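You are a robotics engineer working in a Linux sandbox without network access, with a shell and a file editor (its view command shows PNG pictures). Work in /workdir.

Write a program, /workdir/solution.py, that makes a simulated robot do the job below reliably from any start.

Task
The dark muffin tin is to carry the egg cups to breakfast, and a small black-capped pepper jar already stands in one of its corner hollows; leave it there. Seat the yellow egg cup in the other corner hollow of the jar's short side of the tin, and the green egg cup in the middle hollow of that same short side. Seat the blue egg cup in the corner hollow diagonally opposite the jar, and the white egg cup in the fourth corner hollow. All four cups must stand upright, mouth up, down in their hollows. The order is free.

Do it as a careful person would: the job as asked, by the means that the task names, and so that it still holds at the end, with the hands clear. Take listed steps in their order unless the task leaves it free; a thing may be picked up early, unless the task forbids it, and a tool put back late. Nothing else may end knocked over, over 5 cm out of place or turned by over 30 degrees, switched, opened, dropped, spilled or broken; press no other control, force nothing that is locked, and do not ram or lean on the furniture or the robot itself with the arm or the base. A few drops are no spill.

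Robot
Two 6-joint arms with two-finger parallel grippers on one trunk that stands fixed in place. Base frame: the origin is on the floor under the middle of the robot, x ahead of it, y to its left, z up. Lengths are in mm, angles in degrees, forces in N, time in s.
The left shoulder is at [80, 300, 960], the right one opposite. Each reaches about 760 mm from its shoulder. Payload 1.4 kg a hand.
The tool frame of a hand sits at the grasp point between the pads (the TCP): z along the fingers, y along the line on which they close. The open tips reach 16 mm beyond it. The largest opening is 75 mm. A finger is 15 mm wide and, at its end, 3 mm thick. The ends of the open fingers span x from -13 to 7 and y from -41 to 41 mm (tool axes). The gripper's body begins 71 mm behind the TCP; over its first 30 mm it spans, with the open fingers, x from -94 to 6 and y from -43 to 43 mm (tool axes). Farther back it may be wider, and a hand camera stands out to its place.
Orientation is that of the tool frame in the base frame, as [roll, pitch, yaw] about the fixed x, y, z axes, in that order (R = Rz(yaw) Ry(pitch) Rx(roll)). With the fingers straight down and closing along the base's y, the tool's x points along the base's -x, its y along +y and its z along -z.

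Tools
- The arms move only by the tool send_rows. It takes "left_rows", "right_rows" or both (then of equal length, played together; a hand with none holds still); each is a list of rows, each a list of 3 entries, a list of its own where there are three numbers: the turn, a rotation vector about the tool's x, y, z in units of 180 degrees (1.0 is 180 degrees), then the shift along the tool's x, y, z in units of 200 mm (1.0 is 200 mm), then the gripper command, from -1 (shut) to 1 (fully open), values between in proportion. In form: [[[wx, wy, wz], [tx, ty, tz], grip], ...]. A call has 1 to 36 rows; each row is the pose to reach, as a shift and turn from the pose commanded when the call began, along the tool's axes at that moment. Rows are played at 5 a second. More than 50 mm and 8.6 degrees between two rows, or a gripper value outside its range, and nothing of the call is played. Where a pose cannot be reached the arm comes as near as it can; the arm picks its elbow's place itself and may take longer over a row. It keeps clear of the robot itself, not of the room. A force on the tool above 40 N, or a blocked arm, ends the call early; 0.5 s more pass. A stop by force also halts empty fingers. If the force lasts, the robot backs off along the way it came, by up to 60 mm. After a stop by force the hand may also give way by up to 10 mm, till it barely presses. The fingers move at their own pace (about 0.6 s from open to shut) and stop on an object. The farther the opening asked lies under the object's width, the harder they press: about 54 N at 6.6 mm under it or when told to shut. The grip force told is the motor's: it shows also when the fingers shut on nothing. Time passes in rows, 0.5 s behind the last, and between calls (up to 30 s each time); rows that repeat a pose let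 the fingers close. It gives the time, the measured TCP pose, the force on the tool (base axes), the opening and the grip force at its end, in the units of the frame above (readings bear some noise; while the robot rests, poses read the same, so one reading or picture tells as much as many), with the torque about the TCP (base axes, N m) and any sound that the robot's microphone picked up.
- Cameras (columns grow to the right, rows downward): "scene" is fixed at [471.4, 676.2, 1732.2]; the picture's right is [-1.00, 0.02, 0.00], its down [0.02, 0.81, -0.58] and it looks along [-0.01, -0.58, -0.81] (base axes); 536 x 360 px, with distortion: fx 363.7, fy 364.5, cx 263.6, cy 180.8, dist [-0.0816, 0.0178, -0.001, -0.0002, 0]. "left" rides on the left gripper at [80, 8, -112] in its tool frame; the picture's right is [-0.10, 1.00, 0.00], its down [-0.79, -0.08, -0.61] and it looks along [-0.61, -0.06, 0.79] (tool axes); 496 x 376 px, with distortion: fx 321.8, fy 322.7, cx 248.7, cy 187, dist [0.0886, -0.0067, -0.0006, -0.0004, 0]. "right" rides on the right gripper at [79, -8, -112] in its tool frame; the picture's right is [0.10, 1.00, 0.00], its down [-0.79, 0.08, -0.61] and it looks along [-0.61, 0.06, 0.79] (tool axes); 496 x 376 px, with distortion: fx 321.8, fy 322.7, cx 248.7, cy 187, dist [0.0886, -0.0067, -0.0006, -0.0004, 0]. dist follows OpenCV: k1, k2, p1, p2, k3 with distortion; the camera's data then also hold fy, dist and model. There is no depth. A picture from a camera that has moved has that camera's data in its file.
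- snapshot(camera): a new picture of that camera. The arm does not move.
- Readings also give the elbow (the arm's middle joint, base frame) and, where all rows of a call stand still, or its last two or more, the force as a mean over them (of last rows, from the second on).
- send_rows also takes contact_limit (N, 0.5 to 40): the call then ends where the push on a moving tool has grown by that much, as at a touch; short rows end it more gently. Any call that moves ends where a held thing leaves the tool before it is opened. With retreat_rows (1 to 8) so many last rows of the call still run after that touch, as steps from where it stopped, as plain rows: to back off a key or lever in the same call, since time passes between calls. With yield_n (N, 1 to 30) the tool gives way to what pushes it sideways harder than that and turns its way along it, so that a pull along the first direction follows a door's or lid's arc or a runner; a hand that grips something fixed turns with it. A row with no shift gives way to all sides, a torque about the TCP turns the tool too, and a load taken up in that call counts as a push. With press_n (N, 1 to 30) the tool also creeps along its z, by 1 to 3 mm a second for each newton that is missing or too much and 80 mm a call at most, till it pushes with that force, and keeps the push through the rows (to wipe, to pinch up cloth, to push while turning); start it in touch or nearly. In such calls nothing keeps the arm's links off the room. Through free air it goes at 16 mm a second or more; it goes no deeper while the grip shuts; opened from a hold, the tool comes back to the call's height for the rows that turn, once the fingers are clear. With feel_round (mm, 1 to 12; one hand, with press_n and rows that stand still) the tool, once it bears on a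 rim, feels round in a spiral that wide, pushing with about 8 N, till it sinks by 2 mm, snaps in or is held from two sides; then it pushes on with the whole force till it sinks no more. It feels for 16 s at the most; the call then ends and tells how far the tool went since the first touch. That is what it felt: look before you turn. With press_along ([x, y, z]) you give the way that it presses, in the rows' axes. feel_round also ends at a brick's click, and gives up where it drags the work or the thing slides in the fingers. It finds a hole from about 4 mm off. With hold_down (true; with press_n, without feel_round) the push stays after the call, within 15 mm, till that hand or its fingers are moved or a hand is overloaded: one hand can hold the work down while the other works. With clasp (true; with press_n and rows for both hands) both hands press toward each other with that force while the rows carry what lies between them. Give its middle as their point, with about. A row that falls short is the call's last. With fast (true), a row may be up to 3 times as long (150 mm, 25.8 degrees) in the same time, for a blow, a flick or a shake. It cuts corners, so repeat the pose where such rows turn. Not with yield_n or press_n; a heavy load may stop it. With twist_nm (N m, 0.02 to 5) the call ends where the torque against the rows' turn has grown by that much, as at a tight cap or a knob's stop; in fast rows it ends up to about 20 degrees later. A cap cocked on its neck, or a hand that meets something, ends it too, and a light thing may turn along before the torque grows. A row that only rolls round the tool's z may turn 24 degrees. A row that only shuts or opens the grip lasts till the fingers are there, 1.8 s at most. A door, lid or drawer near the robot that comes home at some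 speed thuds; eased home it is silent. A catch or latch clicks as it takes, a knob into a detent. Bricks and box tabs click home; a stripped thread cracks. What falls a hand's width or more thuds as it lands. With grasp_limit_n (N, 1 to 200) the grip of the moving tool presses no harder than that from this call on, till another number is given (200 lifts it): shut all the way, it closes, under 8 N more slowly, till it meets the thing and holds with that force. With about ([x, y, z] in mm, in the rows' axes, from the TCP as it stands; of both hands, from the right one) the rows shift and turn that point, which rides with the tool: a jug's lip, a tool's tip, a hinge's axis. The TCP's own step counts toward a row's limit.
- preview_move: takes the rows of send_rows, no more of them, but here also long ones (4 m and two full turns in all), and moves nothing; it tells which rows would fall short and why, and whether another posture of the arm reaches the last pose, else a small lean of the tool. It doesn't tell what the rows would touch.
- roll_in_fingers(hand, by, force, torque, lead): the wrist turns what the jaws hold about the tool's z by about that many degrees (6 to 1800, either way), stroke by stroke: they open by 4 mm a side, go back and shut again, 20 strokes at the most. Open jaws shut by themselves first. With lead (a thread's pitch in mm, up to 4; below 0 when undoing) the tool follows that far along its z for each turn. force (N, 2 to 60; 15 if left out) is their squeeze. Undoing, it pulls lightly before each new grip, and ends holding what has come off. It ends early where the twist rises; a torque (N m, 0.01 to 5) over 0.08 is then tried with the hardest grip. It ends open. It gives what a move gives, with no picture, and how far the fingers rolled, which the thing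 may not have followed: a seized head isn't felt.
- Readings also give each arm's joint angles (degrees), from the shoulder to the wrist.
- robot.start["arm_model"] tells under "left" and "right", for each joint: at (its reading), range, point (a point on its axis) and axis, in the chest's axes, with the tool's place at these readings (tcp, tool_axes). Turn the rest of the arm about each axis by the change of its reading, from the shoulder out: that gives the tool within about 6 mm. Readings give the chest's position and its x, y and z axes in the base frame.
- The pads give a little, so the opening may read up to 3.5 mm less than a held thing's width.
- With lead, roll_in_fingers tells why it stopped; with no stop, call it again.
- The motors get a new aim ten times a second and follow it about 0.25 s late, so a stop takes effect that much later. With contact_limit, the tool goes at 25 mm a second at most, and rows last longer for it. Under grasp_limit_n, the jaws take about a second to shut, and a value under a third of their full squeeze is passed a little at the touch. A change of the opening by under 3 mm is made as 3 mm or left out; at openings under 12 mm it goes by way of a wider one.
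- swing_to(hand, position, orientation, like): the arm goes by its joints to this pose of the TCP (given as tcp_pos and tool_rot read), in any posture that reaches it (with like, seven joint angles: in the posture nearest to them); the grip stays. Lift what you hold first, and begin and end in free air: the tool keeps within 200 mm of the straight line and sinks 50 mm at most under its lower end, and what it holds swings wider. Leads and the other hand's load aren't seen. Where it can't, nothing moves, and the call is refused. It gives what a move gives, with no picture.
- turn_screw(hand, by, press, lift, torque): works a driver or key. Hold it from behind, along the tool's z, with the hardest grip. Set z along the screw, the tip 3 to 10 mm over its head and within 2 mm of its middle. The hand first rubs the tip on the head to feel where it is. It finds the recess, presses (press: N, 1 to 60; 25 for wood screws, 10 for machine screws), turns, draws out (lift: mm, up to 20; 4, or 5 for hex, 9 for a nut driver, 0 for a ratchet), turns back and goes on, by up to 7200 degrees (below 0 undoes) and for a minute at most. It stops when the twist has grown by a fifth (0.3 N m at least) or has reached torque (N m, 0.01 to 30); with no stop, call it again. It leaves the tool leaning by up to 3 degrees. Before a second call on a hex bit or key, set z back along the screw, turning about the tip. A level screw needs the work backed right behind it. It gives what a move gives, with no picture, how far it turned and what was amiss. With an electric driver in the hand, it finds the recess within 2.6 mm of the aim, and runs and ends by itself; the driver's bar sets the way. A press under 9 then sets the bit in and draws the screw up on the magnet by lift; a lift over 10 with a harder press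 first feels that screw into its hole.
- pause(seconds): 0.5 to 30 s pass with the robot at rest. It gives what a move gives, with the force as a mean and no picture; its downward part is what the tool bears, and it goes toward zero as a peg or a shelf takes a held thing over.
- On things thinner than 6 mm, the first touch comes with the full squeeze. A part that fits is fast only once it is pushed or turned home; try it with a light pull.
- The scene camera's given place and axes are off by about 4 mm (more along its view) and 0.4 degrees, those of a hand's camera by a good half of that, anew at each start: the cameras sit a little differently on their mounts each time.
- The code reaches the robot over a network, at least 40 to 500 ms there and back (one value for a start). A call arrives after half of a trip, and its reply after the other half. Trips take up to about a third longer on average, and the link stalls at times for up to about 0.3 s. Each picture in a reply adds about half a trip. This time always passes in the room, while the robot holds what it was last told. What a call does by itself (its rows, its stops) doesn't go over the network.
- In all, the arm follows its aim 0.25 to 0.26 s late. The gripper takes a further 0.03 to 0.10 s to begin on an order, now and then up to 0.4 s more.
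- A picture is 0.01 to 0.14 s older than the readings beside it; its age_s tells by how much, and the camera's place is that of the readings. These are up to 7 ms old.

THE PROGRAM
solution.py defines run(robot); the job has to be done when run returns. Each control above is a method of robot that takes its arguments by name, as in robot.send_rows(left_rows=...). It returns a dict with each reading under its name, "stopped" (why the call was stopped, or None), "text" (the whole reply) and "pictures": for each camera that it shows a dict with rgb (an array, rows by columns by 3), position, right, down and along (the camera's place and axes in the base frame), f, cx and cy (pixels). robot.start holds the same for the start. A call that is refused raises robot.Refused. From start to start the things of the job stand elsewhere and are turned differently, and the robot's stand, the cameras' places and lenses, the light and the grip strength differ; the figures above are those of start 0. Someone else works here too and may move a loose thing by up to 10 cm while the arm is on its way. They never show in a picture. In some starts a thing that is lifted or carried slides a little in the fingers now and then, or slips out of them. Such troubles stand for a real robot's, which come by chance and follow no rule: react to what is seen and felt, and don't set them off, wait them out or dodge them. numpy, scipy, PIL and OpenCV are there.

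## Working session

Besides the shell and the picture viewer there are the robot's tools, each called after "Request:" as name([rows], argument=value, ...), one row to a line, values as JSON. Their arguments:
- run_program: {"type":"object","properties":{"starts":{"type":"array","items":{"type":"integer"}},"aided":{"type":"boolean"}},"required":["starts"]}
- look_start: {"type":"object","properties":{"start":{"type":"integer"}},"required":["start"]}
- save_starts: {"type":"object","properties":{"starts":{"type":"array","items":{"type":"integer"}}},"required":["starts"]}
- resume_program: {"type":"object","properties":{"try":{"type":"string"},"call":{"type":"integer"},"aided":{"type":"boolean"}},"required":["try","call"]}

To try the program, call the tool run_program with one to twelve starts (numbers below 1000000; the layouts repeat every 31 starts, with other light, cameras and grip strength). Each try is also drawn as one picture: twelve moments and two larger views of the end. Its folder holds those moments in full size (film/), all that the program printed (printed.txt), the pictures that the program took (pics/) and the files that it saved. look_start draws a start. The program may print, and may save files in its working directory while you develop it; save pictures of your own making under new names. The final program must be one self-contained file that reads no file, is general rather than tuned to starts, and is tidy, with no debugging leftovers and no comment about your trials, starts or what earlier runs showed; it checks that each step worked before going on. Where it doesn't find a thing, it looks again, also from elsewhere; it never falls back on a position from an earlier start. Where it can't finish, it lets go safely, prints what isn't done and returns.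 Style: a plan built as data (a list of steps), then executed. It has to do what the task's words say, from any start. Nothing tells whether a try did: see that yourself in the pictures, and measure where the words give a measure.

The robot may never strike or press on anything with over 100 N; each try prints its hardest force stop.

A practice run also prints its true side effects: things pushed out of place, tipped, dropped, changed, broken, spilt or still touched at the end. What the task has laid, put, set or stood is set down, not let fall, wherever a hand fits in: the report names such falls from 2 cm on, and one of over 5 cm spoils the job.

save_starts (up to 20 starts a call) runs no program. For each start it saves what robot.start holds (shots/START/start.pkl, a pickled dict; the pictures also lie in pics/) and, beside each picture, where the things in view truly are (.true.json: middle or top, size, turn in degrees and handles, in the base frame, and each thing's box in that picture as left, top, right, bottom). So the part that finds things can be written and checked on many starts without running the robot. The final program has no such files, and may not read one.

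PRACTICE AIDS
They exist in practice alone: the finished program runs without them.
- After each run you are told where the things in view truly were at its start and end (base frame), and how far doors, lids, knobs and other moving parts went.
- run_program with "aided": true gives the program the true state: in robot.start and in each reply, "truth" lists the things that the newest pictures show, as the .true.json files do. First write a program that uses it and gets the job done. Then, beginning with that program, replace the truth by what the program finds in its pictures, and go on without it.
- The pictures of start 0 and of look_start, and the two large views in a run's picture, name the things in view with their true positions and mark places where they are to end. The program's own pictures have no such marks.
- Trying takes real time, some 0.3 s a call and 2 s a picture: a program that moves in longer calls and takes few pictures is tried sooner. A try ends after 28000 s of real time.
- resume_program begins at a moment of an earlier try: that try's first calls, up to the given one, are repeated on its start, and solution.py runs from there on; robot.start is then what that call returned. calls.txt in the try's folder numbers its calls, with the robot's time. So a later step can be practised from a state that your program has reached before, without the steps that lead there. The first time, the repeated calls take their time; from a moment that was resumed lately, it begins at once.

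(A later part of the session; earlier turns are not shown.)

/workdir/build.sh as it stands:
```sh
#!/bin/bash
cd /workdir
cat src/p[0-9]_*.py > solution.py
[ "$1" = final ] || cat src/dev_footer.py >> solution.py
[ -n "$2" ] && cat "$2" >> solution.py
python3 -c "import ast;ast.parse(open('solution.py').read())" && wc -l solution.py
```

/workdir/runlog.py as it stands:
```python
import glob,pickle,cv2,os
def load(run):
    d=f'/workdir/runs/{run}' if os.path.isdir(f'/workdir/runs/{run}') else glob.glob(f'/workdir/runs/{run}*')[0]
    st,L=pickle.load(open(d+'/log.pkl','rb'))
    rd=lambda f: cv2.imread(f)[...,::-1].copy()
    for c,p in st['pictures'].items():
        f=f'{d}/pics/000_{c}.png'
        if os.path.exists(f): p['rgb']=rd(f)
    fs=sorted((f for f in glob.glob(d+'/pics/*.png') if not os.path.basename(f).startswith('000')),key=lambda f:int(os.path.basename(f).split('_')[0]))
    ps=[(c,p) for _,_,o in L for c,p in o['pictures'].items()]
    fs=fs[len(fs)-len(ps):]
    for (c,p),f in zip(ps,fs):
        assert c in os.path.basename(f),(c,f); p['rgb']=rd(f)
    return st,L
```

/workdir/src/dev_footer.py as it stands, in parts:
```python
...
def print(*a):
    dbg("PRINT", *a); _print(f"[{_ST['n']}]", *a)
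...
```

```bash
cd /workdir && cat src/p4_room.py src/p5_plan.py
```

```text
# ---------------------------------------------------------------- looking

# Each cup's hollow, as factors on the jar's place along and across the tin.
SEATS = {"yellow": (1, -1), "green": (1, 0), "white": (-1, 1), "blue": (-1, -1)}
GOOD_SCORE = 0.55
SURE_SCORE = 0.8


def resting(spot, axes=np.eye(3)):
    """The pose of a cup with these axes on a surface, its foot at a spot or, if it has fallen, its middle."""
    axis = axes[:, 2]
    offset = CUP_HALF * axis[:2] if axis[2] > 0.9 else (0.0, 0.0)
    return pose(spot + np.r_[offset, CUP_HALF * abs(axis[2]) + FOOT_RADIUS * norm(axis[:2])], axes)


def leaning(heading, lean):
    """The axes of a cup whose mouth leans toward a heading."""
    return turn(lean * turn((0, 0, heading))[:, 1])


class Room:
    """The arms, and what the cameras have shown of the tin, the jar and the cups."""

    def __init__(self, robot):
        self.robot = robot
        self.calibration = Calibration()
        self.arms = [Arm(robot, side, self.calibration) for side in ("left", "right")]
        self.jar_corner = None
        self.cups = {}
        self.seated = set()

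    @property
    def tin(self):
        return self.calibration.tin

    def hollow(self, place_in_tin):
        return apply(self.tin, place_in_tin + [0, 0, TIN_FLOOR - TIN_TOP])

    def seat(self, colour):
        """The middle of the floor of a cup's hollow."""
        return self.hollow(self.jar_corner * [*SEATS[colour], 0])

    def over_tin(self, place):
        return bool(np.all(np.abs(apply(inv(self.tin), place)[:2]) < TIN_HALF))

    def solids(self, without=None):
        """Point sets of the jar and the cups that are in no hand."""
        solids = [apply(cup, CUP) for colour, cup in self.cups.items() if colour != without]
        if self.jar_corner is not None:
            jar = np.vstack([ring(JAR_RADIUS + 2, z - TIN_FLOOR, 16) for z in (TIN_TOP, JAR_TOP)])
            solids.append(jar + self.hollow(self.jar_corner))
        return solids

    def obstacles(self, without=None):
        return Obstacles(self.tin, self.solids(without))

    def _picture(self, camera):
        return View(self.robot.snapshot(camera=camera)["pictures"][camera])

    def _calibrate(self, view, camera, read, mount, load=(), tin_near=None):
        """Correct a view, and the tin's place, by the rims; tells whether they were where expected."""
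        self.calibration.drift(camera, read[:3, 3])
        before, trial = self.tin, copy.deepcopy(self.calibration)
        if tin_near is not None:
            trial.reset_tin(tin_near)
        view.pose = read @ trial.error(camera) @ mount
        fit = trial.match(view.behind([*self.solids(), *load]), camera, read, mount)
        if fit is None or fit.support < (0.5 if camera == "scene" else 0.7) or fit.surprise > 30:
            return tin_near is None and (fit is None or fit.count < 100)
        trial.accept(camera, fit)
        on_tin = [colour for colour, cup in self.cups.items() if self.over_tin(cup[:3, 3])]
        self.calibration.state, self.calibration.covariance = trial.state, trial.covariance
        for colour in on_tin:
            self.cups[colour] = self.tin @ inv(before) @ self.cups[colour]
        view.pose = read @ trial.error(camera) @ mount
        return True

    def look_over(self, search=False):
        """A view of the scene camera, corrected where it shows the tin; to search, it has to."""
        view = self._picture("scene")
        found = self._calibrate(view, "scene", view.pose, np.eye(4), tin_near=search_tin(view) if search else None)
        if search and not found:
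            raise Trouble("the tin is not seen from above")
        return view

    def look(self, arm):
        """A corrected view of a hand's camera; if the tin has shifted, it is found again."""
        view = self._picture(arm.side)
        arm.read = view.pose @ inv(arm.given_mount)
        view.mask_hand(arm.mount, arm.opening)
        view.tool = arm.tool
        load = [apply(arm.tool @ arm.held, CUP)] if arm.load else []

        def matches(tin_near=None):
            return self._calibrate(view, arm.side, arm.read, arm.mount, load, tin_near)

        if not (matches() or matches(self.calibration.state[:3]) or matches(search_tin(self._picture("scene")))):
            raise Trouble("the tin is not where it was")
        view.tool = arm.tool
        return view

    def finder(self, colour, view):
        kind = WhiteCupFinder if colour == "white" and view.tool is not None else CupFinder
        return kind(view, self.tin, colour, self.solids(without=colour))

    def sight(self, colour, view, least=GOOD_SCORE):
        """Note where a view shows a cup: as it last was if so, else standing anywhere, else fallen."""
        finder, cup = self.finder(colour, view), None
        for guesses, doubt in ((self._as_before, 0.0), (self._standing, 0.03), (self._fallen, 0.1)):
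            if least > SURE_SCORE and cup is not None:
                break
            for seen in filter(None, map(finder.refit, guesses(colour, finder))):
                credit = self._credit(seen, finder.others) - doubt
                if credit > least:
                    least, cup = credit, pose(seen.pose[:3, 3], cup_axes(seen.pose[:3, 2]))
        self.seated.discard(colour)
        if cup is None:
            return False
        if self.jar_corner is not None and self._is_seated(colour, cup):
            cup = resting(self.seat(colour))
            self.seated.add(colour)
        self.cups[colour] = cup
        return True

    def sight_loose_cups(self, view):
        """Bring up to date the cups outside their hollows that a view should show well."""
        for colour in sorted(set(self.cups) - self.seated):
            points = apply(self.cups[colour], CUP)
            if view.shows(points).all() and view.local(points)[:, 2].max() < 450:
                self.sight(colour, view, least=0.7)

    def _is_seated(self, colour, cup):
        miss = cup[:3, 3] - resting(self.seat(colour))[:3, 3]
        return norm(miss[:2]) < 12 and abs(miss[2]) < 6 and lean_of(cup) < 8

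    def _as_before(self, colour, _):
        return [self.cups[colour]] if colour in self.cups else []

    def _spots(self, finder, count):
        """Spots on the counter, on the tin and in its hollows where a cup would cover a patch of its colour."""
        hollows = self.hollow(HOLLOWS)
        for blob in finder.blobs(count):
            for surface in (COUNTER, TIN_FLOOR, TIN_TOP):
                spot = finder.view.on_level(blob, surface + CUP_HALF) - [0, 0, CUP_HALF]
                misses = norm((hollows - spot)[:, :2], axis=1)
                if surface == TIN_FLOOR and misses.min() < 45:
                    yield hollows[misses.argmin()]
                elif surface == TIN_TOP and misses.min() > 22 and self.over_tin(spot):
                    yield spot
                elif surface == COUNTER and not self.over_tin(spot):
                    yield spot

    def _standing(self, colour, finder):
        seat = [] if self.jar_corner is None else [self.seat(colour)]
        return [resting(spot) for spot in [*seat, *self._spots(finder, 6)]]

    def _fallen(self, _, finder):
        guesses = []
        for spot in self._spots(finder, 2):
            leans = (20.0, 50.0, 90.0, 130.0) if spot[2] == TIN_FLOOR else (45.0, 90.0)
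            turns = [leaning(heading, lean) for lean in leans for heading in range(0, 360, 40)]
            guesses += [resting(spot, axes) for axes in [*turns, leaning(0, 180.0)]]
        return guesses

    def _credit(self, sighting, others):
        """A sighting counts for less far from the tin or mostly hidden, and not at all inside another thing."""
        place = sighting.pose[:3, 3]
        if sighting.in_view < 0.3 or any(norm((place - solid.mean(0))[:2]) < 30 for solid in others):
            return 0.0
        beyond = norm(np.maximum(np.abs(apply(inv(self.tin), place)[:2]) - TIN_HALF, 0))
        return sighting.score - 0.45 * ramp(beyond, 170, 320) - 0.15 * ramp(sighting.in_view, 0.6, 0.3)


# ---------------------------------------------------------------- choosing poses

WIDE_OPENING, NARROW_OPENING = 62.0, 52.0
STANDOFFS = (55.0, 22.0, 0.0)
CARRY_LEVEL = TIN_TOP + 10.0
SPINS = np.array([pose(axes=turn((0, 0, angle))) for angle in range(0, 360, 5)])


def by_rim(pitch, depth):
    """The pose in the tool of a cup whose rim is gripped at a depth, with the fingers at an angle to its axis."""
    axes = hand_axes(0, pitch).T
    return pose(np.array([-4.0, 0.0, depth]) - axes[:, 2] * (CUP_HALF - 1), axes)


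# Ways to hold a cup, with what each costs: the usual ones, then those for a cup that has fallen.
HOLDS = ([(by_rim(pitch, 2.0), (pitch - 18) / 15) for pitch in range(18, 64, 3)]
         + [(by_rim(pitch, 7.0), 5.0) for pitch in (-140, -120, -90, -65, -50, -43, -36, -20, 0, 56, 62, 70, 90, 110)]
         + [(by_rim(pitch, 7.0) @ pose(axes=turn((180, 0, 0))), 6.0) for pitch in (-50, -43, -36, 20, 56, 62)]
         + [(pose((-5, 0, 9), turn((angle, 0, 0))), 6.0) for angle in (-90, 90)])
HOLD_POSES, HOLD_COSTS = map(np.array, zip(*HOLDS))


def backed(tools, distance):
    return tools @ pose((0, 0, -distance))


def lifted(arm, tools, cup):
    """The tools raised till the cup clears the tin; at full stretch they also come inward."""
    outward = cup[:2, 3] - arm.reach.base
    inward = -unit(outward) * 18 * ramp(norm(outward), 630, 690)
    return shifted(tools, [*inward, max(CARRY_LEVEL - apply(cup, CUP)[:, 2].min(), 12.0)])


def crowding(gaps):
    return (np.maximum(12.0 - gaps, 0) ** 2).sum(-1) / 150 + np.maximum(4.0 - gaps.min(-1), 0)


def spin_costs(arm, cup, holds, obstacles, opening):
    """For each hold and spin, how awkward it is to come to a cup so and to lift it."""
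    tools = cup @ SPINS @ inv(holds)[:, None]
    runs = np.stack([lifted(arm, tools, cup), *(backed(tools, distance) for distance in STANDOFFS)], 2)
    slack = arm.reach.slack(arm.readings(runs.reshape(-1, 4, 4))).reshape(runs.shape[:3]).min(2)
    twist = np.abs(arm.reach.joints(tools.reshape(-1, 4, 4))[:, 4:]).sum(1).reshape(slack.shape)
    costs = np.where(slack > 2, np.maximum(22 - slack, 0) ** 2 / 80 + twist / 40, np.inf)
    chosen = costs < np.minimum(costs.min(1, keepdims=True) + 1.2, np.inf)
    spheres = arm.spheres(opening)
    gaps = obstacles.gaps(runs[chosen], spheres).min(1)
    reach_over = (centres(tools[chosen], spheres)[..., 0] + spheres[:, 3]).max(1)
    unknown = np.maximum(reach_over - max(obstacles.back, cup[0, 3] + CUP_RADIUS), 0) / 15
    costs[chosen] += np.where(gaps.min(1) > -0.5, crowding(gaps) + unknown, np.inf)
    costs[~chosen] = np.inf
    return costs


@dataclass
class Grip:
    """How an arm takes a cup: the tool's pose in the cup's frame and the opening to come with."""
    cost: float
    arm: Arm = None
    tool: np.ndarray = None
    opening: float = WIDE_OPENING


@dataclass
class Setting:
    """The pose in which a held cup is let go: in its hollow, or on the counter for a new grip."""
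    cost: float
    cup: np.ndarray = None
    in_hollow: bool = False


def cheapest(options):
    return min(options, key=lambda option: option.cost)


class Planner:
    """Chooses grips and settings for one cup.

    Level 0 takes it straight to its hollow, level 1 first stands it on the counter for a new grip,
    and level 2 first lays it down there in a handier way.
    """

    NEW_GRIP_COST = 8.0
    LEVELS = range(3)

    def __init__(self, room, colour):
        self.room, self.seat, self.obstacles = room, room.seat(colour), room.obstacles(without=colour)
        self._targets, self._later_costs = cache(self._targets), cache(self._later_costs)

    def _free_spots(self, arm):
        """Spots on the counter at the tin's end that is nearer to an arm, away from the back of the counter."""
        tin = self.room.tin
        spots = [apply(tin, [along, across, COUNTER - TIN_TOP])
                 for along in (-310, -245, 245, 310) for across in (-100, -40, 40, 100)]
        spots = [spot for spot in spots if spot[0] < tin[0, 3] + 20
                 and self.obstacles.gaps(shifted(resting(spot), [0, 0, 30]), CUP_SPHERES).min() > 25]
        return sorted(spots, key=lambda spot: norm(spot[:2] - arm.reach.base))[:3]

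    def _targets(self, arm, level):
        """The poses in which an arm may let the cup go, each with what it costs from there on."""
        if level == 0:
            heading = arm.reach.heading(self.seat)
            return [(resting(self.seat, leaning(heading, lean)), lean ** 2 / 20) for lean in range(-16, 17, 4)]
        targets = []
        for spot in self._free_spots(arm):
            heading = arm.reach.heading(spot)
            if level == 1:
                onward = self._grip(resting(spot), 0).cost + self.NEW_GRIP_COST
                targets += [(resting(spot, leaning(heading + swing, lean)), onward + lean / 5)
                            for swing, lean in ((0, 0), (0, 10), (90, 10), (180, 10), (270, 10))]
            else:
                cups = [resting(spot, leaning(heading + swing, 90.0)) for swing in range(0, 360, 45)]
                targets += [(cup, self._grip(cup, 1).cost + self.NEW_GRIP_COST) for cup in cups]
        return [(cup, cost) for cup, cost in targets if np.isfinite(cost)]

    def _later_costs(self, arm, level):
        """For each hold, the least that it costs to go on with it."""
        costs = [spin_costs(arm, cup, HOLD_POSES, self.obstacles, NARROW_OPENING).min(1) + HOLD_COSTS + onward
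                 for cup, onward in self._targets(arm, level)]
        return np.min([*costs, self._later_costs(arm, level - 1) if level else np.full(len(HOLDS), np.inf)], 0)

    def _grip(self, cup, level):
        options = [Grip(np.inf)]
        for arm, (opening, extra) in itertools.product(self.room.arms, ((WIDE_OPENING, 0.0), (NARROW_OPENING, 2.5))):
            later = self._later_costs(arm, level) + extra
            useful = later < cheapest(options).cost
            if useful.any():
                costs = spin_costs(arm, cup, HOLD_POSES[useful], self.obstacles, opening) + later[useful, None]
                hold, spin = np.unravel_index(costs.argmin(), costs.shape)
                options.append(Grip(costs[hold, spin], arm, SPINS[spin] @ inv(HOLD_POSES[useful][hold]), opening))
        return cheapest(options)

    def _setting(self, arm, level):
        options = [Setting(np.inf)]
        for cup, onward in self._targets(arm, level):
            costs = spin_costs(arm, cup, arm.held[None], self.obstacles, NARROW_OPENING)[0] + onward
            options.append(Setting(costs.min(), cup @ SPINS[costs.argmin()], level == 0))
        return cheapest(options)

    def _choose(self, option_at, levels, complaint):
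        """The cheapest option, going to a higher level only while that might pay."""
        best = None
        for level in levels:
            best = cheapest(filter(None, [best, option_at(level)]))
            if best.cost < (level + 2) * self.NEW_GRIP_COST:
                break
        if not np.isfinite(best.cost):
            raise Trouble(complaint)
        return best

    def grip(self, cup):
        return self._choose(lambda level: self._grip(cup, level), self.LEVELS, "no hand can take the cup as it lies")

    def setting(self, arm, may_seat):
        levels = self.LEVELS if may_seat else self.LEVELS[1:]
        return self._choose(lambda level: self._setting(arm, level), levels, "there is no way to set the cup down")


def nearest_arm(room, *places):
    return min(room.arms, key=lambda arm: max(norm(arm.reach.base - place[:2]) for place in places))


def viewpoint(arm, place):
    """A pose from which the hand's camera looks down at a place."""
    heading = arm.reach.heading(place)
    radius = np.clip(norm(place[:2] - arm.reach.base) - 150, 230, 500)
    position = np.r_[arm.reach.base, 1040.0] + turn((0, 0, heading))[:, 0] * radius
    tools = [pose(position, hand_axes(heading, pitch)) for pitch in range(18, 60, 3)]
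    return tools[np.argmax(arm.reach.slack(arm.readings(tools)) > 15)]


def resting_pose(arm):
    return viewpoint(arm, np.r_[arm.reach.base, 0] + turn((0, 0, np.sign(arm.reach.base[1]) * 25))[:, 0])


def by_joints(arm, first, last):
    """Poses from first to last as the joints would go, all turning evenly."""
    joints = np.linspace(*arm.reach.joints(arm.readings([first, last])), 9)
    return [arm.reach.tool(angles) @ arm.calibration.error(arm.side) for angles in joints]


def best_route(arm, routes, obstacles, spheres):
    """Of several routes from the tool, the one with the most room for its length."""
    best = (np.inf, None)
    for route in routes:
        path = path_through([arm.tool, *route], 10.0, 6.0)
        slack = arm.reach.slack(arm.readings(path))
        if slack.min() < min(5, slack[0], slack[-1]):
            continue
        gaps = obstacles.gaps(path, spheres)
        least = gaps.min(1)
        cost = crowding(gaps).sum() + 0.05 * len(path) + 0.1 * len(route)
        if least.min() >= min(2, least[0], least[-1]) and cost < best[0]:
            best = (cost, route)
    if best[1] is None:
        raise Trouble(f"the {arm.side} hand has no free way")
    return best[1]
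```

```bash
cd /workdir && cat src/p6_job.py src/dev_footer.py src/x_drop.py; cat t_det.py t_plan.py t_fall.py
```

```text
# ---------------------------------------------------------------- moving about

FAST, SLOW, GENTLE = 150.0, 80.0, 35.0
GRIP_FORCE = 25.0
HOLDING_OPENINGS = (34.0, 49.0)


def travel(room, arm, goal):
    """Take an empty hand to a pose, up and round what stands in the way."""
    def ways_out(tool):
        inward = np.r_[unit(arm.reach.base - tool[:2, 3]), 0]
        return [[]] + [[shifted(tool, back * inward + [0, 0, up])] for back, up in ((0, 25), (60, 50), (130, 65))]

    routes = []
    for out, back in itertools.product(ways_out(arm.tool), ways_out(goal)):
        routes += [out + back + [goal], by_joints(arm, *(out or [arm.tool]), *(back or [goal])) + [goal]]
    arm.move(best_route(arm, routes, room.obstacles(), arm.spheres(arm.opening)), FAST)


def carry(room, arm, goal):
    """Take a held cup to a pose, low and round what stands in the way."""
    middle, steps = between(arm.tool, goal, 0.5), range(-120, 121, 30)
    routes = [[goal]] + [[shifted(middle, [x, y, z]), goal] for x in steps for y in steps for z in (0, 15)]
    routes += [by_joints(arm, shifted(arm.tool, [0, 0, z]), shifted(goal, [0, 0, z])) + [goal] for z in (0, 25, 55)]
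    load = np.c_[apply(arm.held, CUP_SPHERES[:, :3]), CUP_SPHERES[:, 3]]
    arm.move(best_route(arm, routes, room.obstacles(), np.vstack([arm.spheres(arm.opening), load])), SLOW)


def back_off(arm):
    tool = arm.tool
    ways = [backed(tool, distance) for distance in (STANDOFFS[0], 40.0, 25.0)]
    arm.move([ways[np.argmax(arm.reach.slack(arm.readings(ways)) > 0)]], SLOW)


def park(room, arm):
    if not arm.load and norm(arm.tool[:3, 3] - resting_pose(arm)[:3, 3]) > 30:
        travel(room, arm, resting_pose(arm))


def look_at(room, arm, place):
    """Bring one hand over a place, the other out of its way, and look."""
    for other in room.arms:
        if other is not arm:
            park(room, other)
    travel(room, arm, viewpoint(arm, place))
    if arm.opening < WIDE_OPENING - 3:
        arm.set_opening(WIDE_OPENING)
    return room.look(arm)


# ---------------------------------------------------------------- handling a cup

def places_to_search(room, colour):
    if colour in room.cups:
        yield room.cups[colour][:3, 3]
    withdraw(room)
    if room.sight(colour, room.look_over()):
        yield room.cups[colour][:3, 3]
    yield from apply(room.tin, [[along, 0, 0] for along in (-380, -240, -80, 80, 240, 380)])


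def locate(room, colour):
    """Find a cup with a hand's camera; gives that hand's arm."""
    for place in places_to_search(room, colour):
        arm = nearest_arm(room, place, room.seat(colour))
        for _ in range(2):
            view = look_at(room, arm, place)
            if not room.sight(colour, view):
                break
            if norm(room.cups[colour][:2, 3] - place[:2]) < 60:
                room.sight_loose_cups(view)
                return arm
            place = room.cups[colour][:3, 3]
        room.cups.pop(colour, None)
    raise Trouble(f"the {colour} cup is not found")


def approach(room, colour, grip):
    """Bring open fingers round a cup, looking at it on the way."""
    arm = grip.arm
    if abs(arm.opening - grip.opening) > 3:
        arm.set_opening(grip.opening)
    for distance in STANDOFFS:
        expected = room.cups[colour]
        goal = backed(expected @ grip.tool, distance)
        if distance == STANDOFFS[0]:
            travel(room, arm, goal)
        else:
            arm.move([goal], SLOW)
        arm.settle(goal, 3.0 + distance / 10)
        if not room.sight(colour, room.look(arm)):
            raise Trouble(f"the {colour} cup is out of sight")
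        if differ(expected, room.cups[colour], 12.0, 15.0):
            raise Trouble(f"the {colour} cup is not as it was")
    arm.settle(room.cups[colour] @ grip.tool, 2.5)


def is_holding(arm):
    return HOLDING_OPENINGS[0] < arm.opening < HOLDING_OPENINGS[1]


def measure_hold(room, arm):
    """Make sure that the hand still has its cup and see how it sits there; tells whether that has changed."""
    if not is_holding(arm):
        raise Trouble(f"the {arm.load} cup is not in the fingers")
    finder, best = room.finder(arm.load, room.look(arm)), None
    for swing in (0, -15, 15, -30, 30):
        seen = finder.fit(arm.tool @ pose(axes=turn((0, swing, 0))) @ arm.held, (4, 4, 4), 8.0)
        if seen and seen.in_view > 0.3 and seen.score > (best.score + 0.05 if best else GOOD_SCORE):
            best = seen
        if best and best.score > SURE_SCORE:
            break
    before, arm.held = arm.held, inv(arm.tool) @ best.pose if best else arm.held
    return differ(before, arm.held, 8.0, 10.0)


def pick_up(room, colour, grip):
    arm = grip.arm
    approach(room, colour, grip)
    cup = room.cups.pop(colour)
    arm.load, arm.held = colour, inv(arm.tool) @ cup
    arm.set_opening(0.0, grasp_limit_n=GRIP_FORCE)
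    if not is_holding(arm):
        raise Trouble(f"the fingers missed the {colour} cup")
    goal = lifted(arm, arm.tool, cup)
    arm.move([goal], SLOW)
    arm.settle(goal, 5.0)


def set_down(room, arm, may_seat=True):
    """Carry the held cup to its hollow, or else to a free place, lower it till it stands and let go."""
    colour = arm.load
    measure_hold(room, arm)
    setting = Planner(room, colour).setting(arm, may_seat)

    def cup_goal():
        return resting(room.seat(colour), setting.cup[:3, :3]) if setting.in_hollow else setting.cup

    def tool_goal(height):
        return shifted(cup_goal(), [0, 0, height]) @ inv(arm.held)

    def check_hold():
        if measure_hold(room, arm):
            raise Trouble(f"the {colour} cup has slid in the fingers")

    carry(room, arm, lifted(arm, tool_goal(0.0), cup_goal()))
    check_hold()
    arm.settle(lifted(arm, tool_goal(0.0), cup_goal()), 4.0)
    arm.move([tool_goal(15.0)], GENTLE)
    check_hold()
    arm.move([tool_goal(-1.0)], GENTLE)
    arm.settle(tool_goal(-1.0), 4.5)
    room.cups[colour] = arm.tool @ arm.held
    arm.set_opening(NARROW_OPENING)
    arm.load = None
    back_off(arm)


# ---------------------------------------------------------------- the steps

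def raise_hands(room):
    for arm in room.arms:
        fit = fit_mount(View(room.robot.start["pictures"][arm.side]), arm.given_mount)
        if fit and fit.support > 0.55:
            arm.mount = shifted(arm.given_mount, fit.values)
        rest = resting_pose(arm)
        arm.move([shifted(arm.tool, [0, 0, max(JAR_TOP - arm.tool[2, 3], 0.0)]), rest], FAST)
        arm.settle(rest, 15.0)


def find_tin_and_jar(room):
    overview = room.look_over(search=True)
    votes = jar_evidence(overview, room.tin)
    for corner in apply(room.tin, CORNERS[np.argsort(-votes)]):
        votes += jar_evidence(look_at(room, nearest_arm(room, corner), corner), room.tin)
        if votes.max() > max(1.2, np.sort(votes)[-2] + 1.0):
            room.jar_corner = CORNERS[votes.argmax()]
            for colour in SEATS:
                room.sight(colour, overview)
            return
    raise Trouble("the jar is not seen in any corner")


def seat_cup(room, colour):
    for _ in range(4):
        arm = next((arm for arm in room.arms if arm.load == colour), None)
        if arm is None:
            if colour in room.seated:
                return
            looker = locate(room, colour)
            if colour in room.seated:
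                return
            grip = Planner(room, colour).grip(room.cups[colour])
            arm = grip.arm
            if arm is not looker:
                room.sight(colour, look_at(room, arm, room.cups[colour][:3, 3]))
                grip = Planner(room, colour).grip(room.cups[colour])
                arm = grip.arm
            pick_up(room, colour, grip)
        set_down(room, arm)
        room.sight(colour, room.look(arm))
    if colour not in room.seated:
        raise Trouble(f"the {colour} cup does not stand in its hollow")


def put_loads_down(room):
    for arm in room.arms:
        if arm.load:
            set_down(room, arm, may_seat=False)


def check_cups(room):
    for pair in (("white", "blue"), ("yellow", "green")):
        place = np.mean([room.seat(colour) for colour in pair], 0)
        view = look_at(room, nearest_arm(room, place), place)
        for colour in pair:
            room.sight(colour, view)


def withdraw(room):
    for arm in room.arms:
        park(room, arm)


def recover(room):
    """After trouble: note a lost cup, and get low hands up and out of the way."""
    for arm in room.arms:
        if arm.load and not is_holding(arm):
            room.cups[arm.load] = resting(np.r_[(arm.tool @ arm.held)[:2, 3], COUNTER])
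            arm.load = None
            arm.set_opening(NARROW_OPENING)
        if arm.load:
            arm.move([lifted(arm, arm.tool, arm.tool @ arm.held)], SLOW)
        elif arm.tool[2, 3] < JAR_TOP - 12:
            back_off(arm)


@dataclass
class Step:
    words: str
    action: object
    arguments: tuple = ()
    tries: int = 3
    needed_by_all: bool = False


def build_plan():
    seating = [Step(f"seat the {colour} cup", seat_cup, (colour,), tries=5) for colour in SEATS]
    free_hands = Step("put down what is still held", put_loads_down)
    one_round = [step for seat in seating for step in (seat, free_hands)]
    return [Step("raise the hands", raise_hands, needed_by_all=True),
            Step("find the tin and the jar", find_tin_and_jar, needed_by_all=True),
            *one_round,
            Step("check the cups", check_cups),
            *one_round,
            Step("withdraw the hands", withdraw)]


def carry_out(room, step):
    for attempt in range(step.tries):
        try:
            if attempt:
                recover(room)
            step.action(room, *step.arguments)
            return True
        except Trouble as trouble:
            print(f"{step.words}: {trouble}")
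    return False


def run(robot):
    room = Room(robot)
    for step in build_plan():
        if not carry_out(room, step):
            carry_out(room, Step("get clear", recover, tries=1))
            if step.needed_by_all:
                break
    undone = [colour for colour in SEATS if colour not in room.seated]
    print("Not done: the " + ", ".join(undone) + " cup is not seated." if undone else "All four cups are seated.")


# ---- development only
import pickle, time, traceback, sys
np.set_printoptions(precision=1, suppress=True, linewidth=220)
_LOG = []; _OUT = []; _ST = {"n": 0, "truth": None, "t": 0}
_print = print
def dbg(*a): _OUT.append(f"[{_ST['n']} t{_ST['t']:.0f}] " + " ".join(str(x) for x in a))
def print(*a):
    dbg("PRINT", *a); _print(f"[{_ST['n']}]", *a)
class _Rec:
    def __init__(s, r): s._r = r; s.start = r.start; s.Refused = r.Refused
    def __getattr__(s, name):
        f = getattr(s._r, name)
        def call(**kw):
            _ST["n"] += 1
            out = f(**kw); _LOG.append((name, kw, out)); _ST["t"] = out.get("time_s", _ST["t"])
            if out.get("truth"): _ST["truth"] = out["truth"]
            [dbg("TEXT", l) for l in out.get("text", "").splitlines() if "sound" in l.lower() or "hear" in l.lower() or "short" in l.lower()]
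            return out
        return call
def _wrap(owner, name, after):
    f = owner[name] if isinstance(owner, dict) else getattr(owner, name)
    def g(*a, **k):
        r = f(*a, **k); after(r, *a, **k); return r
    if isinstance(owner, dict): owner[name] = g
    else: setattr(owner, name, g)
def _pitch(t): return round(float(np.degrees(np.arccos(-t[2, 2]))), 1)
def _true(p):
    t = _ST["truth"]; t = t["things"] if isinstance(t, dict) else t
    c = [x for x in t or [] if x["name"] == "egg cup" and "centre" in x]
    if not c: return ""
    x = min(c, key=lambda x: norm(np.array(x["centre"]) - p)); return f"true {x['centre']} tilt {x.get('tilt')} err {p - x['centre']}"
_wrap(Arm, "_play", lambda r, a, aims, **k: dbg("play", a.side[0], len(aims), "tool", a.tool[:3, 3], "p", _pitch(a.tool), "lag", a.aim[:3, 3] - a.read[:3, 3], "w", a.opening, "F", _LOG[-1][2][a.side + "_ft_force"], _LOG[-1][2][a.side + "_finger_force"]))
_wrap(Calibration, "match", lambda f, s, v, cam, *a: dbg("match", cam, f"sup {f.support:.2f} n {f.count} x2 {f.surprise:.0f}", "tin", f.values[:3], "err", f.values[3:]) if f else None)
def _best(r, room, c, v):
    p = room.cups.get(c); dbg("  sight", c, r, *([p[:3, 3], f"lean {lean_of(p):.0f} score {_ST.get('score', {}).get(p.tobytes(), 0):.2f}", _true(p[:3, 3]), "seated" * (c in room.seated)] if r else []))
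_wrap(Room, "sight", _best)
_wrap(CupFinder, "fit", lambda r, *a, **k: (_ST.setdefault("score", {}).update({r.pose.tobytes(): r.score}), _ST.update(last=r.score)) if r else None)
_wrap(Planner, "grip", lambda g, p, cup: dbg("GRIP", g.arm.side, f"cost {g.cost:.1f} pitch", _pitch(cup @ g.tool), "open", g.opening, "joints", g.arm.reach.joints([cup @ g.tool])[0]))
_wrap(Planner, "setting", lambda s, p, a, *r: dbg("SET", s.in_hollow, f"cost {s.cost:.1f} lean {lean_of(s.cup):.0f}", s.cup[:3, 3], "joints", a.reach.joints([s.cup @ inv(a.held)])[0]))
_wrap(globals(), "measure_hold", lambda v, room, a: dbg("  held", f"score {_ST['last']:.2f} rim", apply(a.held, [0, 0, 21]), "axis", np.degrees(np.arctan2(-a.held[0, 2], -a.held[2, 2])).round(1), np.degrees(np.arcsin(a.held[1, 2])).round(1), f"lean {lean_of(a.tool @ a.held):.0f} foot off seat", apply(a.tool @ a.held, [0, 0, -22]) - room.seat(a.load), _true((a.tool @ a.held)[:3, 3])))
def _mv(r, a, goals, sp): _LOG[-1][2]["goal"] = a.readings(goals)[-1]; _OUT[-1] += f" miss {a.tool[:3, 3] - goals[-1][:3, 3]}"
_wrap(Arm, "move", _mv)
def _strip(o): return {**o, 'pictures': {c: {k: v for k, v in p.items() if k != 'rgb'} for c, p in o.get('pictures', {}).items()}}
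def _keep(v, room, arm=None, **k):
    _LOG[-1][2]["view"] = dict(pose=v.pose, tool=v.tool, opening=v.opening, tin=room.tin, jar=room.jar_corner, cups=dict(room.cups), **(dict(mount=arm.mount, load=arm.load, held=arm.held) if isinstance(arm, Arm) else {}))
_wrap(Room, "look", _keep); _wrap(Room, "look_over", _keep)
def _aims(r, a, aims, **k): _LOG[-1][2]["aims"] = np.array(aims)[-36:]; _LOG[-1][2]["side"] = a.side
_wrap(Arm, "_play", _aims)
_run = run
def run(robot):
    t0 = time.process_time()
    try: _run(_Rec(robot))
    except Exception: dbg(traceback.format_exc()); _print(traceback.format_exc()[-900:])
    finally:
        dbg("cpu", time.process_time() - t0)
        open("debug.txt", "w").write("\n".join(_OUT) + "\n")
        if type(robot).__name__ != "Replay": pickle.dump((_strip(robot.start), [(n, k, _strip(o)) for n, k, o in _LOG]), open("log.pkl", "wb"))

# ---- practice test: let go once per cup part way along the carry
_carry = carry; _dropped = set()
def carry(room, arm, goal):
    c = arm.load
    if c not in _dropped:
        _dropped.add(c)
        rng = np.random.default_rng(int(abs(arm.read[0, 3] * 1000 + arm.read[1, 3] * 77)))
        first = arm.tool
        fs = [f for f in np.linspace(0, 1, 40) if np.all(np.abs(apply(inv(room.tin), (between(first, goal, f) @ arm.held)[:3, 3])[:2]) < TIN_HALF + 18)]
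        f = rng.choice(fs[:-5])
        _carry(room, arm, between(first, goal, f))
        arm.set_opening(56); arm.move([backed(arm.tool, 20)], SLOW); arm.set_opening(0.0)
        raise Trouble(f"TEST drop at {f:.2f}")
    _carry(room, arm, goal)
# scores at the truth and of false candidates
from ds import *
import sys, multiprocessing as mp
colours=sys.argv[1].split(','); pat=sys.argv[2:] or ['008','009']
def mkroom(d):
    r=Room.__new__(Room); r.calibration=Calibration(); t=d['tin']; r.calibration.state[:3]=[t[0,3],t[1,3],np.degrees(np.arctan2(t[1,0],t[0,0]))]
    r.jar_corner=d['jar']; r.cups=dict(d['cups']); r.seated=set(); r.arms=[]; return r
def one(run):
    out=[]; rng=np.random.default_rng(0)
    for n,cam,v,d,t in views(run):
        room=mkroom(d)
        for c in colours:
            if c not in t: continue
            p=t[c]['at']; dist=v.local(p)[2]
            if t[c]['tilt']>8 or dist<100: continue
            held=d.get('load')==c
            cup=pose(p)
            if cam!='scene' and (dist>330 or not v.shows(p[None]+[0,0,10])[0]): continue
            room.cups={k:pose(x['at']) for k,x in t.items() if k!=d.get('load')}
            f=room.finder(c,v) if hasattr(room,'finder') else CupFinder(v,room.tin,c)
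            g=shifted(cup,np.r_[rng.normal(0,2.5,2),0])
            s=f.fit(g,(4,4,4),8.) if held else f.refit(g)
            pitch=np.degrees(np.arccos(-v.tool[2,2])) if cam!='scene' else -1
            kind='scene' if cam=='scene' else 'held' if held else ('far' if dist>215 and pitch<40 else 'near')+('tin' if room.over_tin(p) else '')
            false=0; found=0; fp=None
            if not held:
                for s2 in map(f.refit,room._standing(c,f)):
                    if s2 and s2.in_view>.3:
                        if norm(s2.pose[:3,3]-p)>(30 if cam=='scene' else 12):
                            if room._credit(s2)>false: false=room._credit(s2); fp=s2.pose[:3,3]
                        else: found=max(found,s2.score)
            out.append(dict(run=run,n=n,c=c,kind=kind,score=s.score if s else 0,vis=s.in_view if s else 0,err=norm(s.pose[:3,3]-p) if s else 99,pose=s.pose if s else cup,false=false,fp=fp,found=found,pitch=pitch,z=p[2],p=p))
    return out
if __name__=='__main__':
    runs=sorted(os.path.basename(r) for q in pat for r in glob.glob(f'runs/{q}*'))
    with mp.Pool(2) as P: R=sum(P.map(one,runs),[])
    pickle.dump(R,open('det.pkl','wb'))
    for c in colours:
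        for k in ['scene','far','near','held','fartin','neartin']:
            X=[r for r in R if r['c']==c and r['kind']==k and r['vis']>.3]
            if not X: continue
            q=lambda key,ps: ' '.join(f'{x:.2f}' for x in np.percentile([r[key] for r in X],ps))
            print(f'{c:6} {k:8} n{len(X):4} score(0,5,25,50) {q("score",[0,5,25,50])} | found {q("found",[0,5,25])} | err(50,90,100) {q("err",[50,90,100])} | false(50,90,100) {q("false",[50,90,100])}')
from lib import *
import sys
names=['white','green','yellow','blue']
def pit(t): return round(float(np.degrees(np.arccos(-t[2,2]))))
def mk(s):
    d=start(s); T=truth(s)
    class R: start=d; Refused=Exception
    room=Room(R); jar=[x['centre'] for x in T if x['name']=='pepper jar'][0]
    room.calibration.reset_tin([jar[0]-83,jar[1]-120,89.99]); room.jar_corner=CORNERS[norm(apply(room.tin,CORNERS)[:,:2]-jar[:2],axis=1).argmin()]
    room.cups={n:pose(x['centre']) for n,x in zip(names,[x for x in T if x['name']=='egg cup'])}
    return room
if __name__=='__main__':
  for s in [0,0,1,3,6,14,15,17,20,23,25,30]:
    room=mk(s)
    if s==0 and 'o' in globals(): room.cups['green']=pose([760,430,917])
    o=f'{s:2d}'; t0=time.time()
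    for c in SEATS:
        P=Planner(room,c)
        try: g=P.grip(room.cups[c])
        except Trouble as e: o+=f' {c} FAIL'; continue
        a=g.arm; tool=room.cups[c]@g.tool; a.held=inv(g.tool); st=P.setting(a); pl=st.cup@g.tool
        G=lambda t,w: P.obstacles.gaps(t,a.spheres(w))
        o+=f' | {c[0]} {a.side[0]} c{g.cost:4.1f} p{pit(tool)}/{pit(pl)} o{g.opening:.0f} r{a.reach.joints([tool])[0,5]:3.0f}/{a.reach.joints([pl])[0,5]:3.0f} g{G(tool,g.opening).min():3.0f}/{G(pl,52)[:22].min():2.0f},{G(pl,52)[22:].min():2.0f}'+('' if st.in_hollow else 'STAGE')
        room.cups[c]=resting(room.seat(c))
    print(o,f'{time.time()-t0:.1f}s')
from t_plan import mk
from lib import *
import sys, multiprocessing as mp
def trial(i):
    rng=np.random.default_rng(i); s=int(rng.integers(31)); room=mk(s); order=list(SEATS); k=int(rng.integers(4)); c=order[k]
    for o in order[:k]: room.cups[o]=resting(room.seat(o))
    end=1 if k<2 else -1; T=room.tin[:3,3]; kind=sys.argv[1]
    while True:
        if kind in('counter','head'): spot=np.r_[T[0]+rng.uniform(-140,130),T[1]+end*rng.uniform(205,310),COUNTER]; lean=90 if kind=='counter' else 180
        else:
            spot=room.hollow(HOLLOWS[rng.integers(12)]); lean={'stand':0,'tilt':rng.uniform(15,60),'lie':90}[kind]
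            if (spot[1]-T[1])*end<0: continue
        if all(norm(x.mean(0)[:2]-spot[:2])>50 for x in room.solids(c)): break
    h=rng.uniform(0,360); cup=resting(spot,leaning(h,lean)); out=f'{i} s{s} {c:6} {cup[:3,3].round()} h{h:.0f} lean{lean:.0f}:'; t0=time.time(); ok=False
    try:
        for n in range(4):
            room.cups[c]=cup; P=Planner(room,c); g=P.grip(cup); a=g.arm; a.held=inv(g.tool); S=P.setting(a,True)
            hi=int(np.argmin([min(norm((sp@inv(H)-g.tool)) for sp in SPINS) for H in HOLD_POSES]))
            out+=f' {a.side[0]}{g.cost:.0f}/H{hi}'
            if S.in_hollow: ok=True; out+=f' seat lean {lean_of(S.cup):.0f}'; break
            cup=pose(S.cup[:3,3],np.eye(3) if lean_of(S.cup)<30 else cup_axes(S.cup[:3,2]))
            if lean_of(S.cup)<30: cup[2,3]=917
    except Trouble as e: out+=f' FAIL {e}'
    return ok,out+f' {time.time()-t0:.0f}s'
if __name__=='__main__':
    with mp.Pool(2) as P: R=P.map(trial,range(int(sys.argv[2])))
    for ok,o in R:
        if not ok or len(sys.argv)>3: print(o)
    print(sum(r[0] for r in R),'of',len(R))
```

```bash
cd /workdir && ./build.sh && cat lib.py ds.py && sed -i 's/room._credit(s2)/room._credit(s2,f.others)/g' t_det.py && sed -i 's/P.setting(a)/P.setting(a,True)/' t_plan.py && python3 t_plan.py && python3 t_det.py white
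```

```text
1605 solution.py
import glob,pickle,json,time
for _f in ('p0_head','p1_see','p2_world','p3_arm','p4_room','p5_plan','p6_job'):
    try: _s=open(f'/workdir/src/{_f}.py').read()
    except FileNotFoundError: continue
    exec(compile(_s,f'/workdir/src/{_f}.py','exec'))
np.set_printoptions(precision=2,suppress=True,linewidth=200)
def start(s): return pickle.load(open(f'/workdir/shots/{s}/start.pkl','rb'))
def truth(s): return json.load(open(f'/workdir/shots/{s}/pics/000_scene.true.json'))['things']
def read_tool(d,side): return pose(d[side+'_tcp_pos'],Rotation.from_euler('xyz',d[side+'_tool_rot'],degrees=True).as_matrix())
def big(v,k): return cv2.resize(np.clip(v.rgb[...,::-1],0,255).astype(np.uint8),None,fx=k,fy=k,interpolation=cv2.INTER_CUBIC)
def dots(im,uv,k,col=(0,0,255)):
    for u in np.reshape(uv,(-1,2)):
        if np.all(np.abs(u)<2000): cv2.circle(im,(int((u[0]+.5)*k*16-8),int((u[1]+.5)*k*16-8)),14,col,-1,cv2.LINE_AA,4)
def grid(ims,cols,out='/workdir/view/z.png'):
    ims=list(ims)
    while len(ims)%cols: ims.append(ims[0]*0)
    cv2.imwrite(out,np.vstack([np.hstack(ims[i:i+cols]) for i in range(0,len(ims),cols)]))
# data set of logged views with truth
from lib import *
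import runlog, os
COL=['white','green','yellow','blue']
def things(o):
    t=o.get('truth'); return (t['things'] if isinstance(t,dict) else t) or []
def assign(last,t):
    c=[x for x in t if x['name']=='egg cup']
    best=min(itertools.combinations(range(4),len(c)),key=lambda idx:sum(norm(np.array(x['centre'])-last[i]) if last[i] is not None else 0 for i,x in zip(idx,c)))
    return {COL[i]:x for i,x in zip(best,c)}
def views(run):
    st,L=runlog.load(run)
    last=[np.array(x['centre']) for x in things(st) if x['name']=='egg cup']
    if len(last)!=4: return
    tin_true=np.array([x for x in things(st) if x['name']=='pepper jar'][0]['centre'])-[83,120,0]
    for n,(name,kw,o) in enumerate(L,1):
        if 'view' not in o: continue
        d=o['view']; cam=kw['camera']; v=View(o['pictures'][cam])
        if cam!='scene': v.mask_hand(d['mount'],d['opening'])
        v.pose=d['pose']; v.tool=d['tool']
        t=things(o); a=assign(last,t)
        for x in t:
            if x['name']=='muffin tin' and 'centre' in x: tin_true=x['centre']
        for c,x in a.items(): last[COL.index(c)]=np.array(x['centre'])
        off=np.r_[d['tin'][:2,3]-tin_true[:2],0]
        yield n,cam,v,d,{c:dict(x,at=np.array(x['centre'])+off) for c,x in a.items()}
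def crop(v,p,half=50,size=160,layers=()):
    uv=v.project(p); r=half*v.focal[0]/v.local(p)[2]
    k=size/(2*r); s=-1 if v.tool is not None else 1
    M=np.array([[s*k,0,size/2-s*k*uv[0]],[0,s*k,size/2-s*k*uv[1]]])
    out=[cv2.warpAffine(np.clip(v.rgb[...,::-1],0,255).astype(np.uint8),M,(size,size),flags=cv2.INTER_LINEAR)]
    for l in layers: out.append(cv2.cvtColor(cv2.warpAffine(np.clip(l*255,0,255).astype(np.uint8),M,(size,size)),cv2.COLOR_GRAY2BGR))
    return out,M
 0 | y l c 1.0 p18/18 o62 r -1/ -0 g 28/ 5,78 | g l c 3.9 p51/51 o62 r  1/ -0 g  4/ 5,14 | w l c 3.5 p51/51 o62 r -1/ -2 g 19/ 5, 8 | b r c 3.2 p51/51 o62 r  1/ -1 g 14/ 5,40 2.8s
 0 | y l c 1.0 p18/18 o62 r -1/ -0 g 28/ 5,78 | g l c 8.6 p62/62 o62 r -0/ -0 g  9/ 6,10 | w l c 3.5 p51/51 o62 r -1/ -2 g 19/ 5, 8 | b r c 3.2 p51/51 o62 r  1/ -1 g 14/ 5,40 2.8s
 1 | y l c 1.0 p18/18 o62 r -0/  2 g 24/ 5,78 | g l c 5.0 p48/48 o62 r-25/ -1 g  4/ 5,16 | w r c 2.4 p39/39 o62 r -2/ -1 g 27/ 6,37 | b r c 1.7 p30/30 o62 r -0/  0 g 24/ 5,71 3.5s
 3 | y l c 1.2 p21/21 o62 r -1/  1 g 15/ 5,76 | g l c 2.6 p42/42 o62 r  2/  1 g 27/ 6,32 | w r c 2.6 p42/42 o62 r -1/ -1 g 14/ 6,30 | b r c 2.9 p48/48 o62 r -0/  0 g 18/ 5,48 3.1s
 6 | y l c 1.2 p21/21 o62 r -2/  1 g 28/ 5,76 | g l c 2.6 p42/42 o62 r -1/  2 g 23/ 6,31 | w r c 2.8 p45/45 o62 r  2/ -0 g 27/ 6,23 | b r c 2.8 p45/45 o62 r  1/ -1 g 27/ 6,56 3.1s
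14 | y l c 1.1 p18/18 o62 r  2/ -0 g  9/ 5,78 | g l c 2.6 p42/42 o62 r -2/  2 g 27/ 6,32 | w r c 3.0 p48/48 o62 r  2/  0 g 18/ 5,15 | b r c 2.4 p39/39 o62 r  1/ -2 g 27/ 6,63 3.1s
15 | y l c 1.2 p21/21 o62 r -2/  1 g 27/ 5,76 | g l c 3.0 p48/48 o62 r -1/  1 g 11/ 5,18 | w r c 2.6 p42/42 o62 r  0/ -1 g 22/ 6,30 | b r c 1.4 p24/24 o62 r  0/  0 g 20/ 5,75 3.3s
17 | y l c 1.2 p21/21 o62 r -2/  1 g 28/ 5,76 | g l c 2.4 p39/39 o62 r -1/  2 g 18/ 6,39 | w r c 3.0 p45/45 o62 r  1/ -0 g  8/ 6,23 | b r c 2.9 p48/48 o62 r -0/ -1 g 13/ 5,48 3.4s
20 | y l c 1.0 p18/18 o62 r -1/ -0 g 28/ 5,78 | g l c 1.8 p30/30 o62 r  1/  2 g 27/ 5,58 | w r c 2.9 p48/48 o62 r -0/  0 g 27/ 5,14 | b r c 1.8 p30/30 o62 r  1/ -2 g 27/ 5,71 3.2s
23 | y l c 1.3 p24/24 o62 r -0/  1 g 25/ 5,75 | g l c 3.3 p42/42 o62 r  0/  2 g  5/ 6,31 | w r c 2.7 p45/45 o62 r -0/ -0 g 27/ 6,22 | b r c 2.7 p45/45 o62 r  1/ -1 g 24/ 6,55 3.1s
25 | y l c 1.0 p18/18 o62 r -1/ -0 g 28/ 5,78 | g l c 2.0 p30/30 o62 r -2/  2 g 27/ 5,58 | w r c 3.0 p48/48 o62 r -2/  0 g 22/ 5,15 | b r c 2.5 p39/39 o62 r -1/ -2 g  9/ 6,63 3.2s
30 | y l c 1.0 p18/18 o62 r -0/  2 g 28/ 5,78 | g l c 2.0 p33/33 o62 r -2/ -1 g 27/ 6,54 | w r c 2.4 p39/39 o62 r  2/ -1 g 27/ 6,38 | b r c 1.0 p18/18 o62 r  1/  0 g 10/ 5,78 3.5s
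white  scene    n  14 score(0,5,25,50) 0.83 0.85 0.87 0.88 | found 0.83 0.85 0.87 | err(50,90,100) 3.04 4.73 5.21 | false(50,90,100) 0.46 0.50 0.54
white  far      n  10 score(0,5,25,50) 0.94 0.95 0.95 0.96 | found 0.95 0.95 0.96 | err(50,90,100) 1.88 4.01 4.09 | false(50,90,100) 0.30 0.36 0.50
white  near     n  56 score(0,5,25,50) 0.58 0.69 0.84 0.91 | found 0.00 0.00 0.84 | err(50,90,100) 2.96 6.35 9.64 | false(50,90,100) 0.32 0.57 0.83
white  held     n  51 score(0,5,25,50) 0.60 0.65 0.84 0.87 | found 0.00 0.00 0.00 | err(50,90,100) 2.93 4.96 11.25 | false(50,90,100) 0.00 0.00 0.00
white  fartin   n  21 score(0,5,25,50) 0.91 0.91 0.93 0.94 | found 0.00 0.92 0.94 | err(50,90,100) 3.12 4.85 14.96 | false(50,90,100) 0.25 0.44 0.83
white  neartin  n  37 score(0,5,25,50) 0.50 0.76 0.87 0.91 | found 0.00 0.64 0.87 | err(50,90,100) 4.49 5.79 7.02 | false(50,90,100) 0.22 0.47 0.58
```

```bash
cd /workdir && cat t_show.py; python3 -c "
import pickle,numpy as np
np.set_printoptions(precision=0,suppress=True)
R=pickle.load(open('det.pkl','rb'))
for r in R:
    if r['false']>.5: print(r['run'],r['n'],r['kind'],'score %.2f false %.2f'%(r['score'],r['false']),r['p'],r['fp'],'%.0f'%r['pitch'])
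"
```

```text
from t_det import *
def show(sel,layers=False,size=150,cols=10,key='pose'):
    ims=[]
    for run in sorted({r['run'] for r in sel}):
        ns={r['n'] for r in sel if r['run']==run}
        for n,cam,v,d,t in views(run):
            if n not in ns: continue
            for r in sel:
                if r['run']!=run or r['n']!=n: continue
                room=mkroom(d); room.cups={k:pose(x['at']) for k,x in t.items() if k!=d.get('load')}
                f=room.finder(r['c'],v) if hasattr(room,'finder') else CupFinder(v,room.tin,r['c'])
                P=r['pose'] if key=='pose' else pose(r['fp'])
                L,M=crop(v,r['p'] if key=='pose' else r['fp'],50,size,[f.likeness] if layers else [])
                pts,_=f._outline(P); sh=v.shows(apply(P,pts))&~behind_tin(v,room.tin,apply(P,pts))
                for u in v.project(apply(P,pts[sh]))[::2]:
                    u=M@np.r_[u,1]; cv2.circle(L[0],(int(u[0]*16),int(u[1]*16)),10,(0,0,255),-1,cv2.LINE_AA,4)
                cv2.putText(L[0],f"{run[9:]}:{n} {r['score' if key=='pose' else 'false']:.2f} {r['err']:.0f}",(2,12),0,.4,(0,255,255),1); ims+=L
    grid(ims,cols)
if __name__=='__main__':
    R=pickle.load(open('det.pkl','rb'))
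    sel=[r for r in R if eval(sys.argv[1])]; print(len(sel))
    sel=sel[::max(1,-(-len(sel)//int(sys.argv[3] if len(sys.argv)>3 else 30)))]
    show(sel,layers='l' in sys.argv[2],key='fp' if 'f' in sys.argv[2] else 'pose')
008_start0 145 near score 0.69 false 0.57 [502. -48. 917.] [494. -41. 924.] 52
008_start7 59 near score 0.88 false 0.57 [ 440. -243.  917.] [ 639. -143.  914.] 45
008_start7 83 neartin score 0.87 false 0.51 [ 643. -140.  921.] [ 612. -168.  940.] 39
008_start7 85 neartin score 0.92 false 0.71 [ 643. -140.  921.] [738. -70. 911.] 39
009_start10 59 near score 0.91 false 0.65 [ 440. -242.  917.] [ 646. -141.  913.] 45
009_start10 82 fartin score 0.91 false 0.83 [ 648. -138.  921.] [ 657. -129.  918.] 34
009_start11 59 near score 0.95 false 0.63 [ 400. -244.  917.] [ 590. -151.  914.] 39
009_start12 3 scene score 0.86 false 0.50 [ 467. -289.  917.] [ 757. -394.  918.] -1
009_start12 56 far score 0.96 false 0.50 [ 464. -290.  917.] [ 690. -186.  954.] 16
009_start14 61 near score 0.95 false 0.73 [ 425. -262.  917.] [ 651. -146.  915.] 48
009_start15 59 near score 0.91 false 0.82 [ 471. -303.  917.] [ 483. -301.  916.] 48
009_start16 3 scene score 0.86 false 0.54 [ 461. -311.  917.] [721. 274. 917.] -1
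009_start16 57 near score 0.95 false 0.83 [ 462. -302.  917.] [ 474. -302.  915.] 45
009_start16 73 neartin score 0.88 false 0.55 [ 642. -193.  921.] [804. -92. 903.] 53
009_start17 77 fartin score 0.95 false 0.51 [ 652. -141.  921.] [650. 182. 919.] 25
009_start17 81 neartin score 0.80 false 0.58 [ 651. -142.  921.] [ 620. -165.  940.] 48
009_start17 83 neartin score 0.93 false 0.65 [ 651. -142.  921.] [756. -68. 910.] 48
009_start8 54 near score 0.96 false 0.52 [ 373. -241.  917.] [ 711. -149.  915.] 33
```

```bash
cd /workdir && python3 t_show.py "r['false']>.5 and r['kind']!='scene'" f 30
```

```text
16
```

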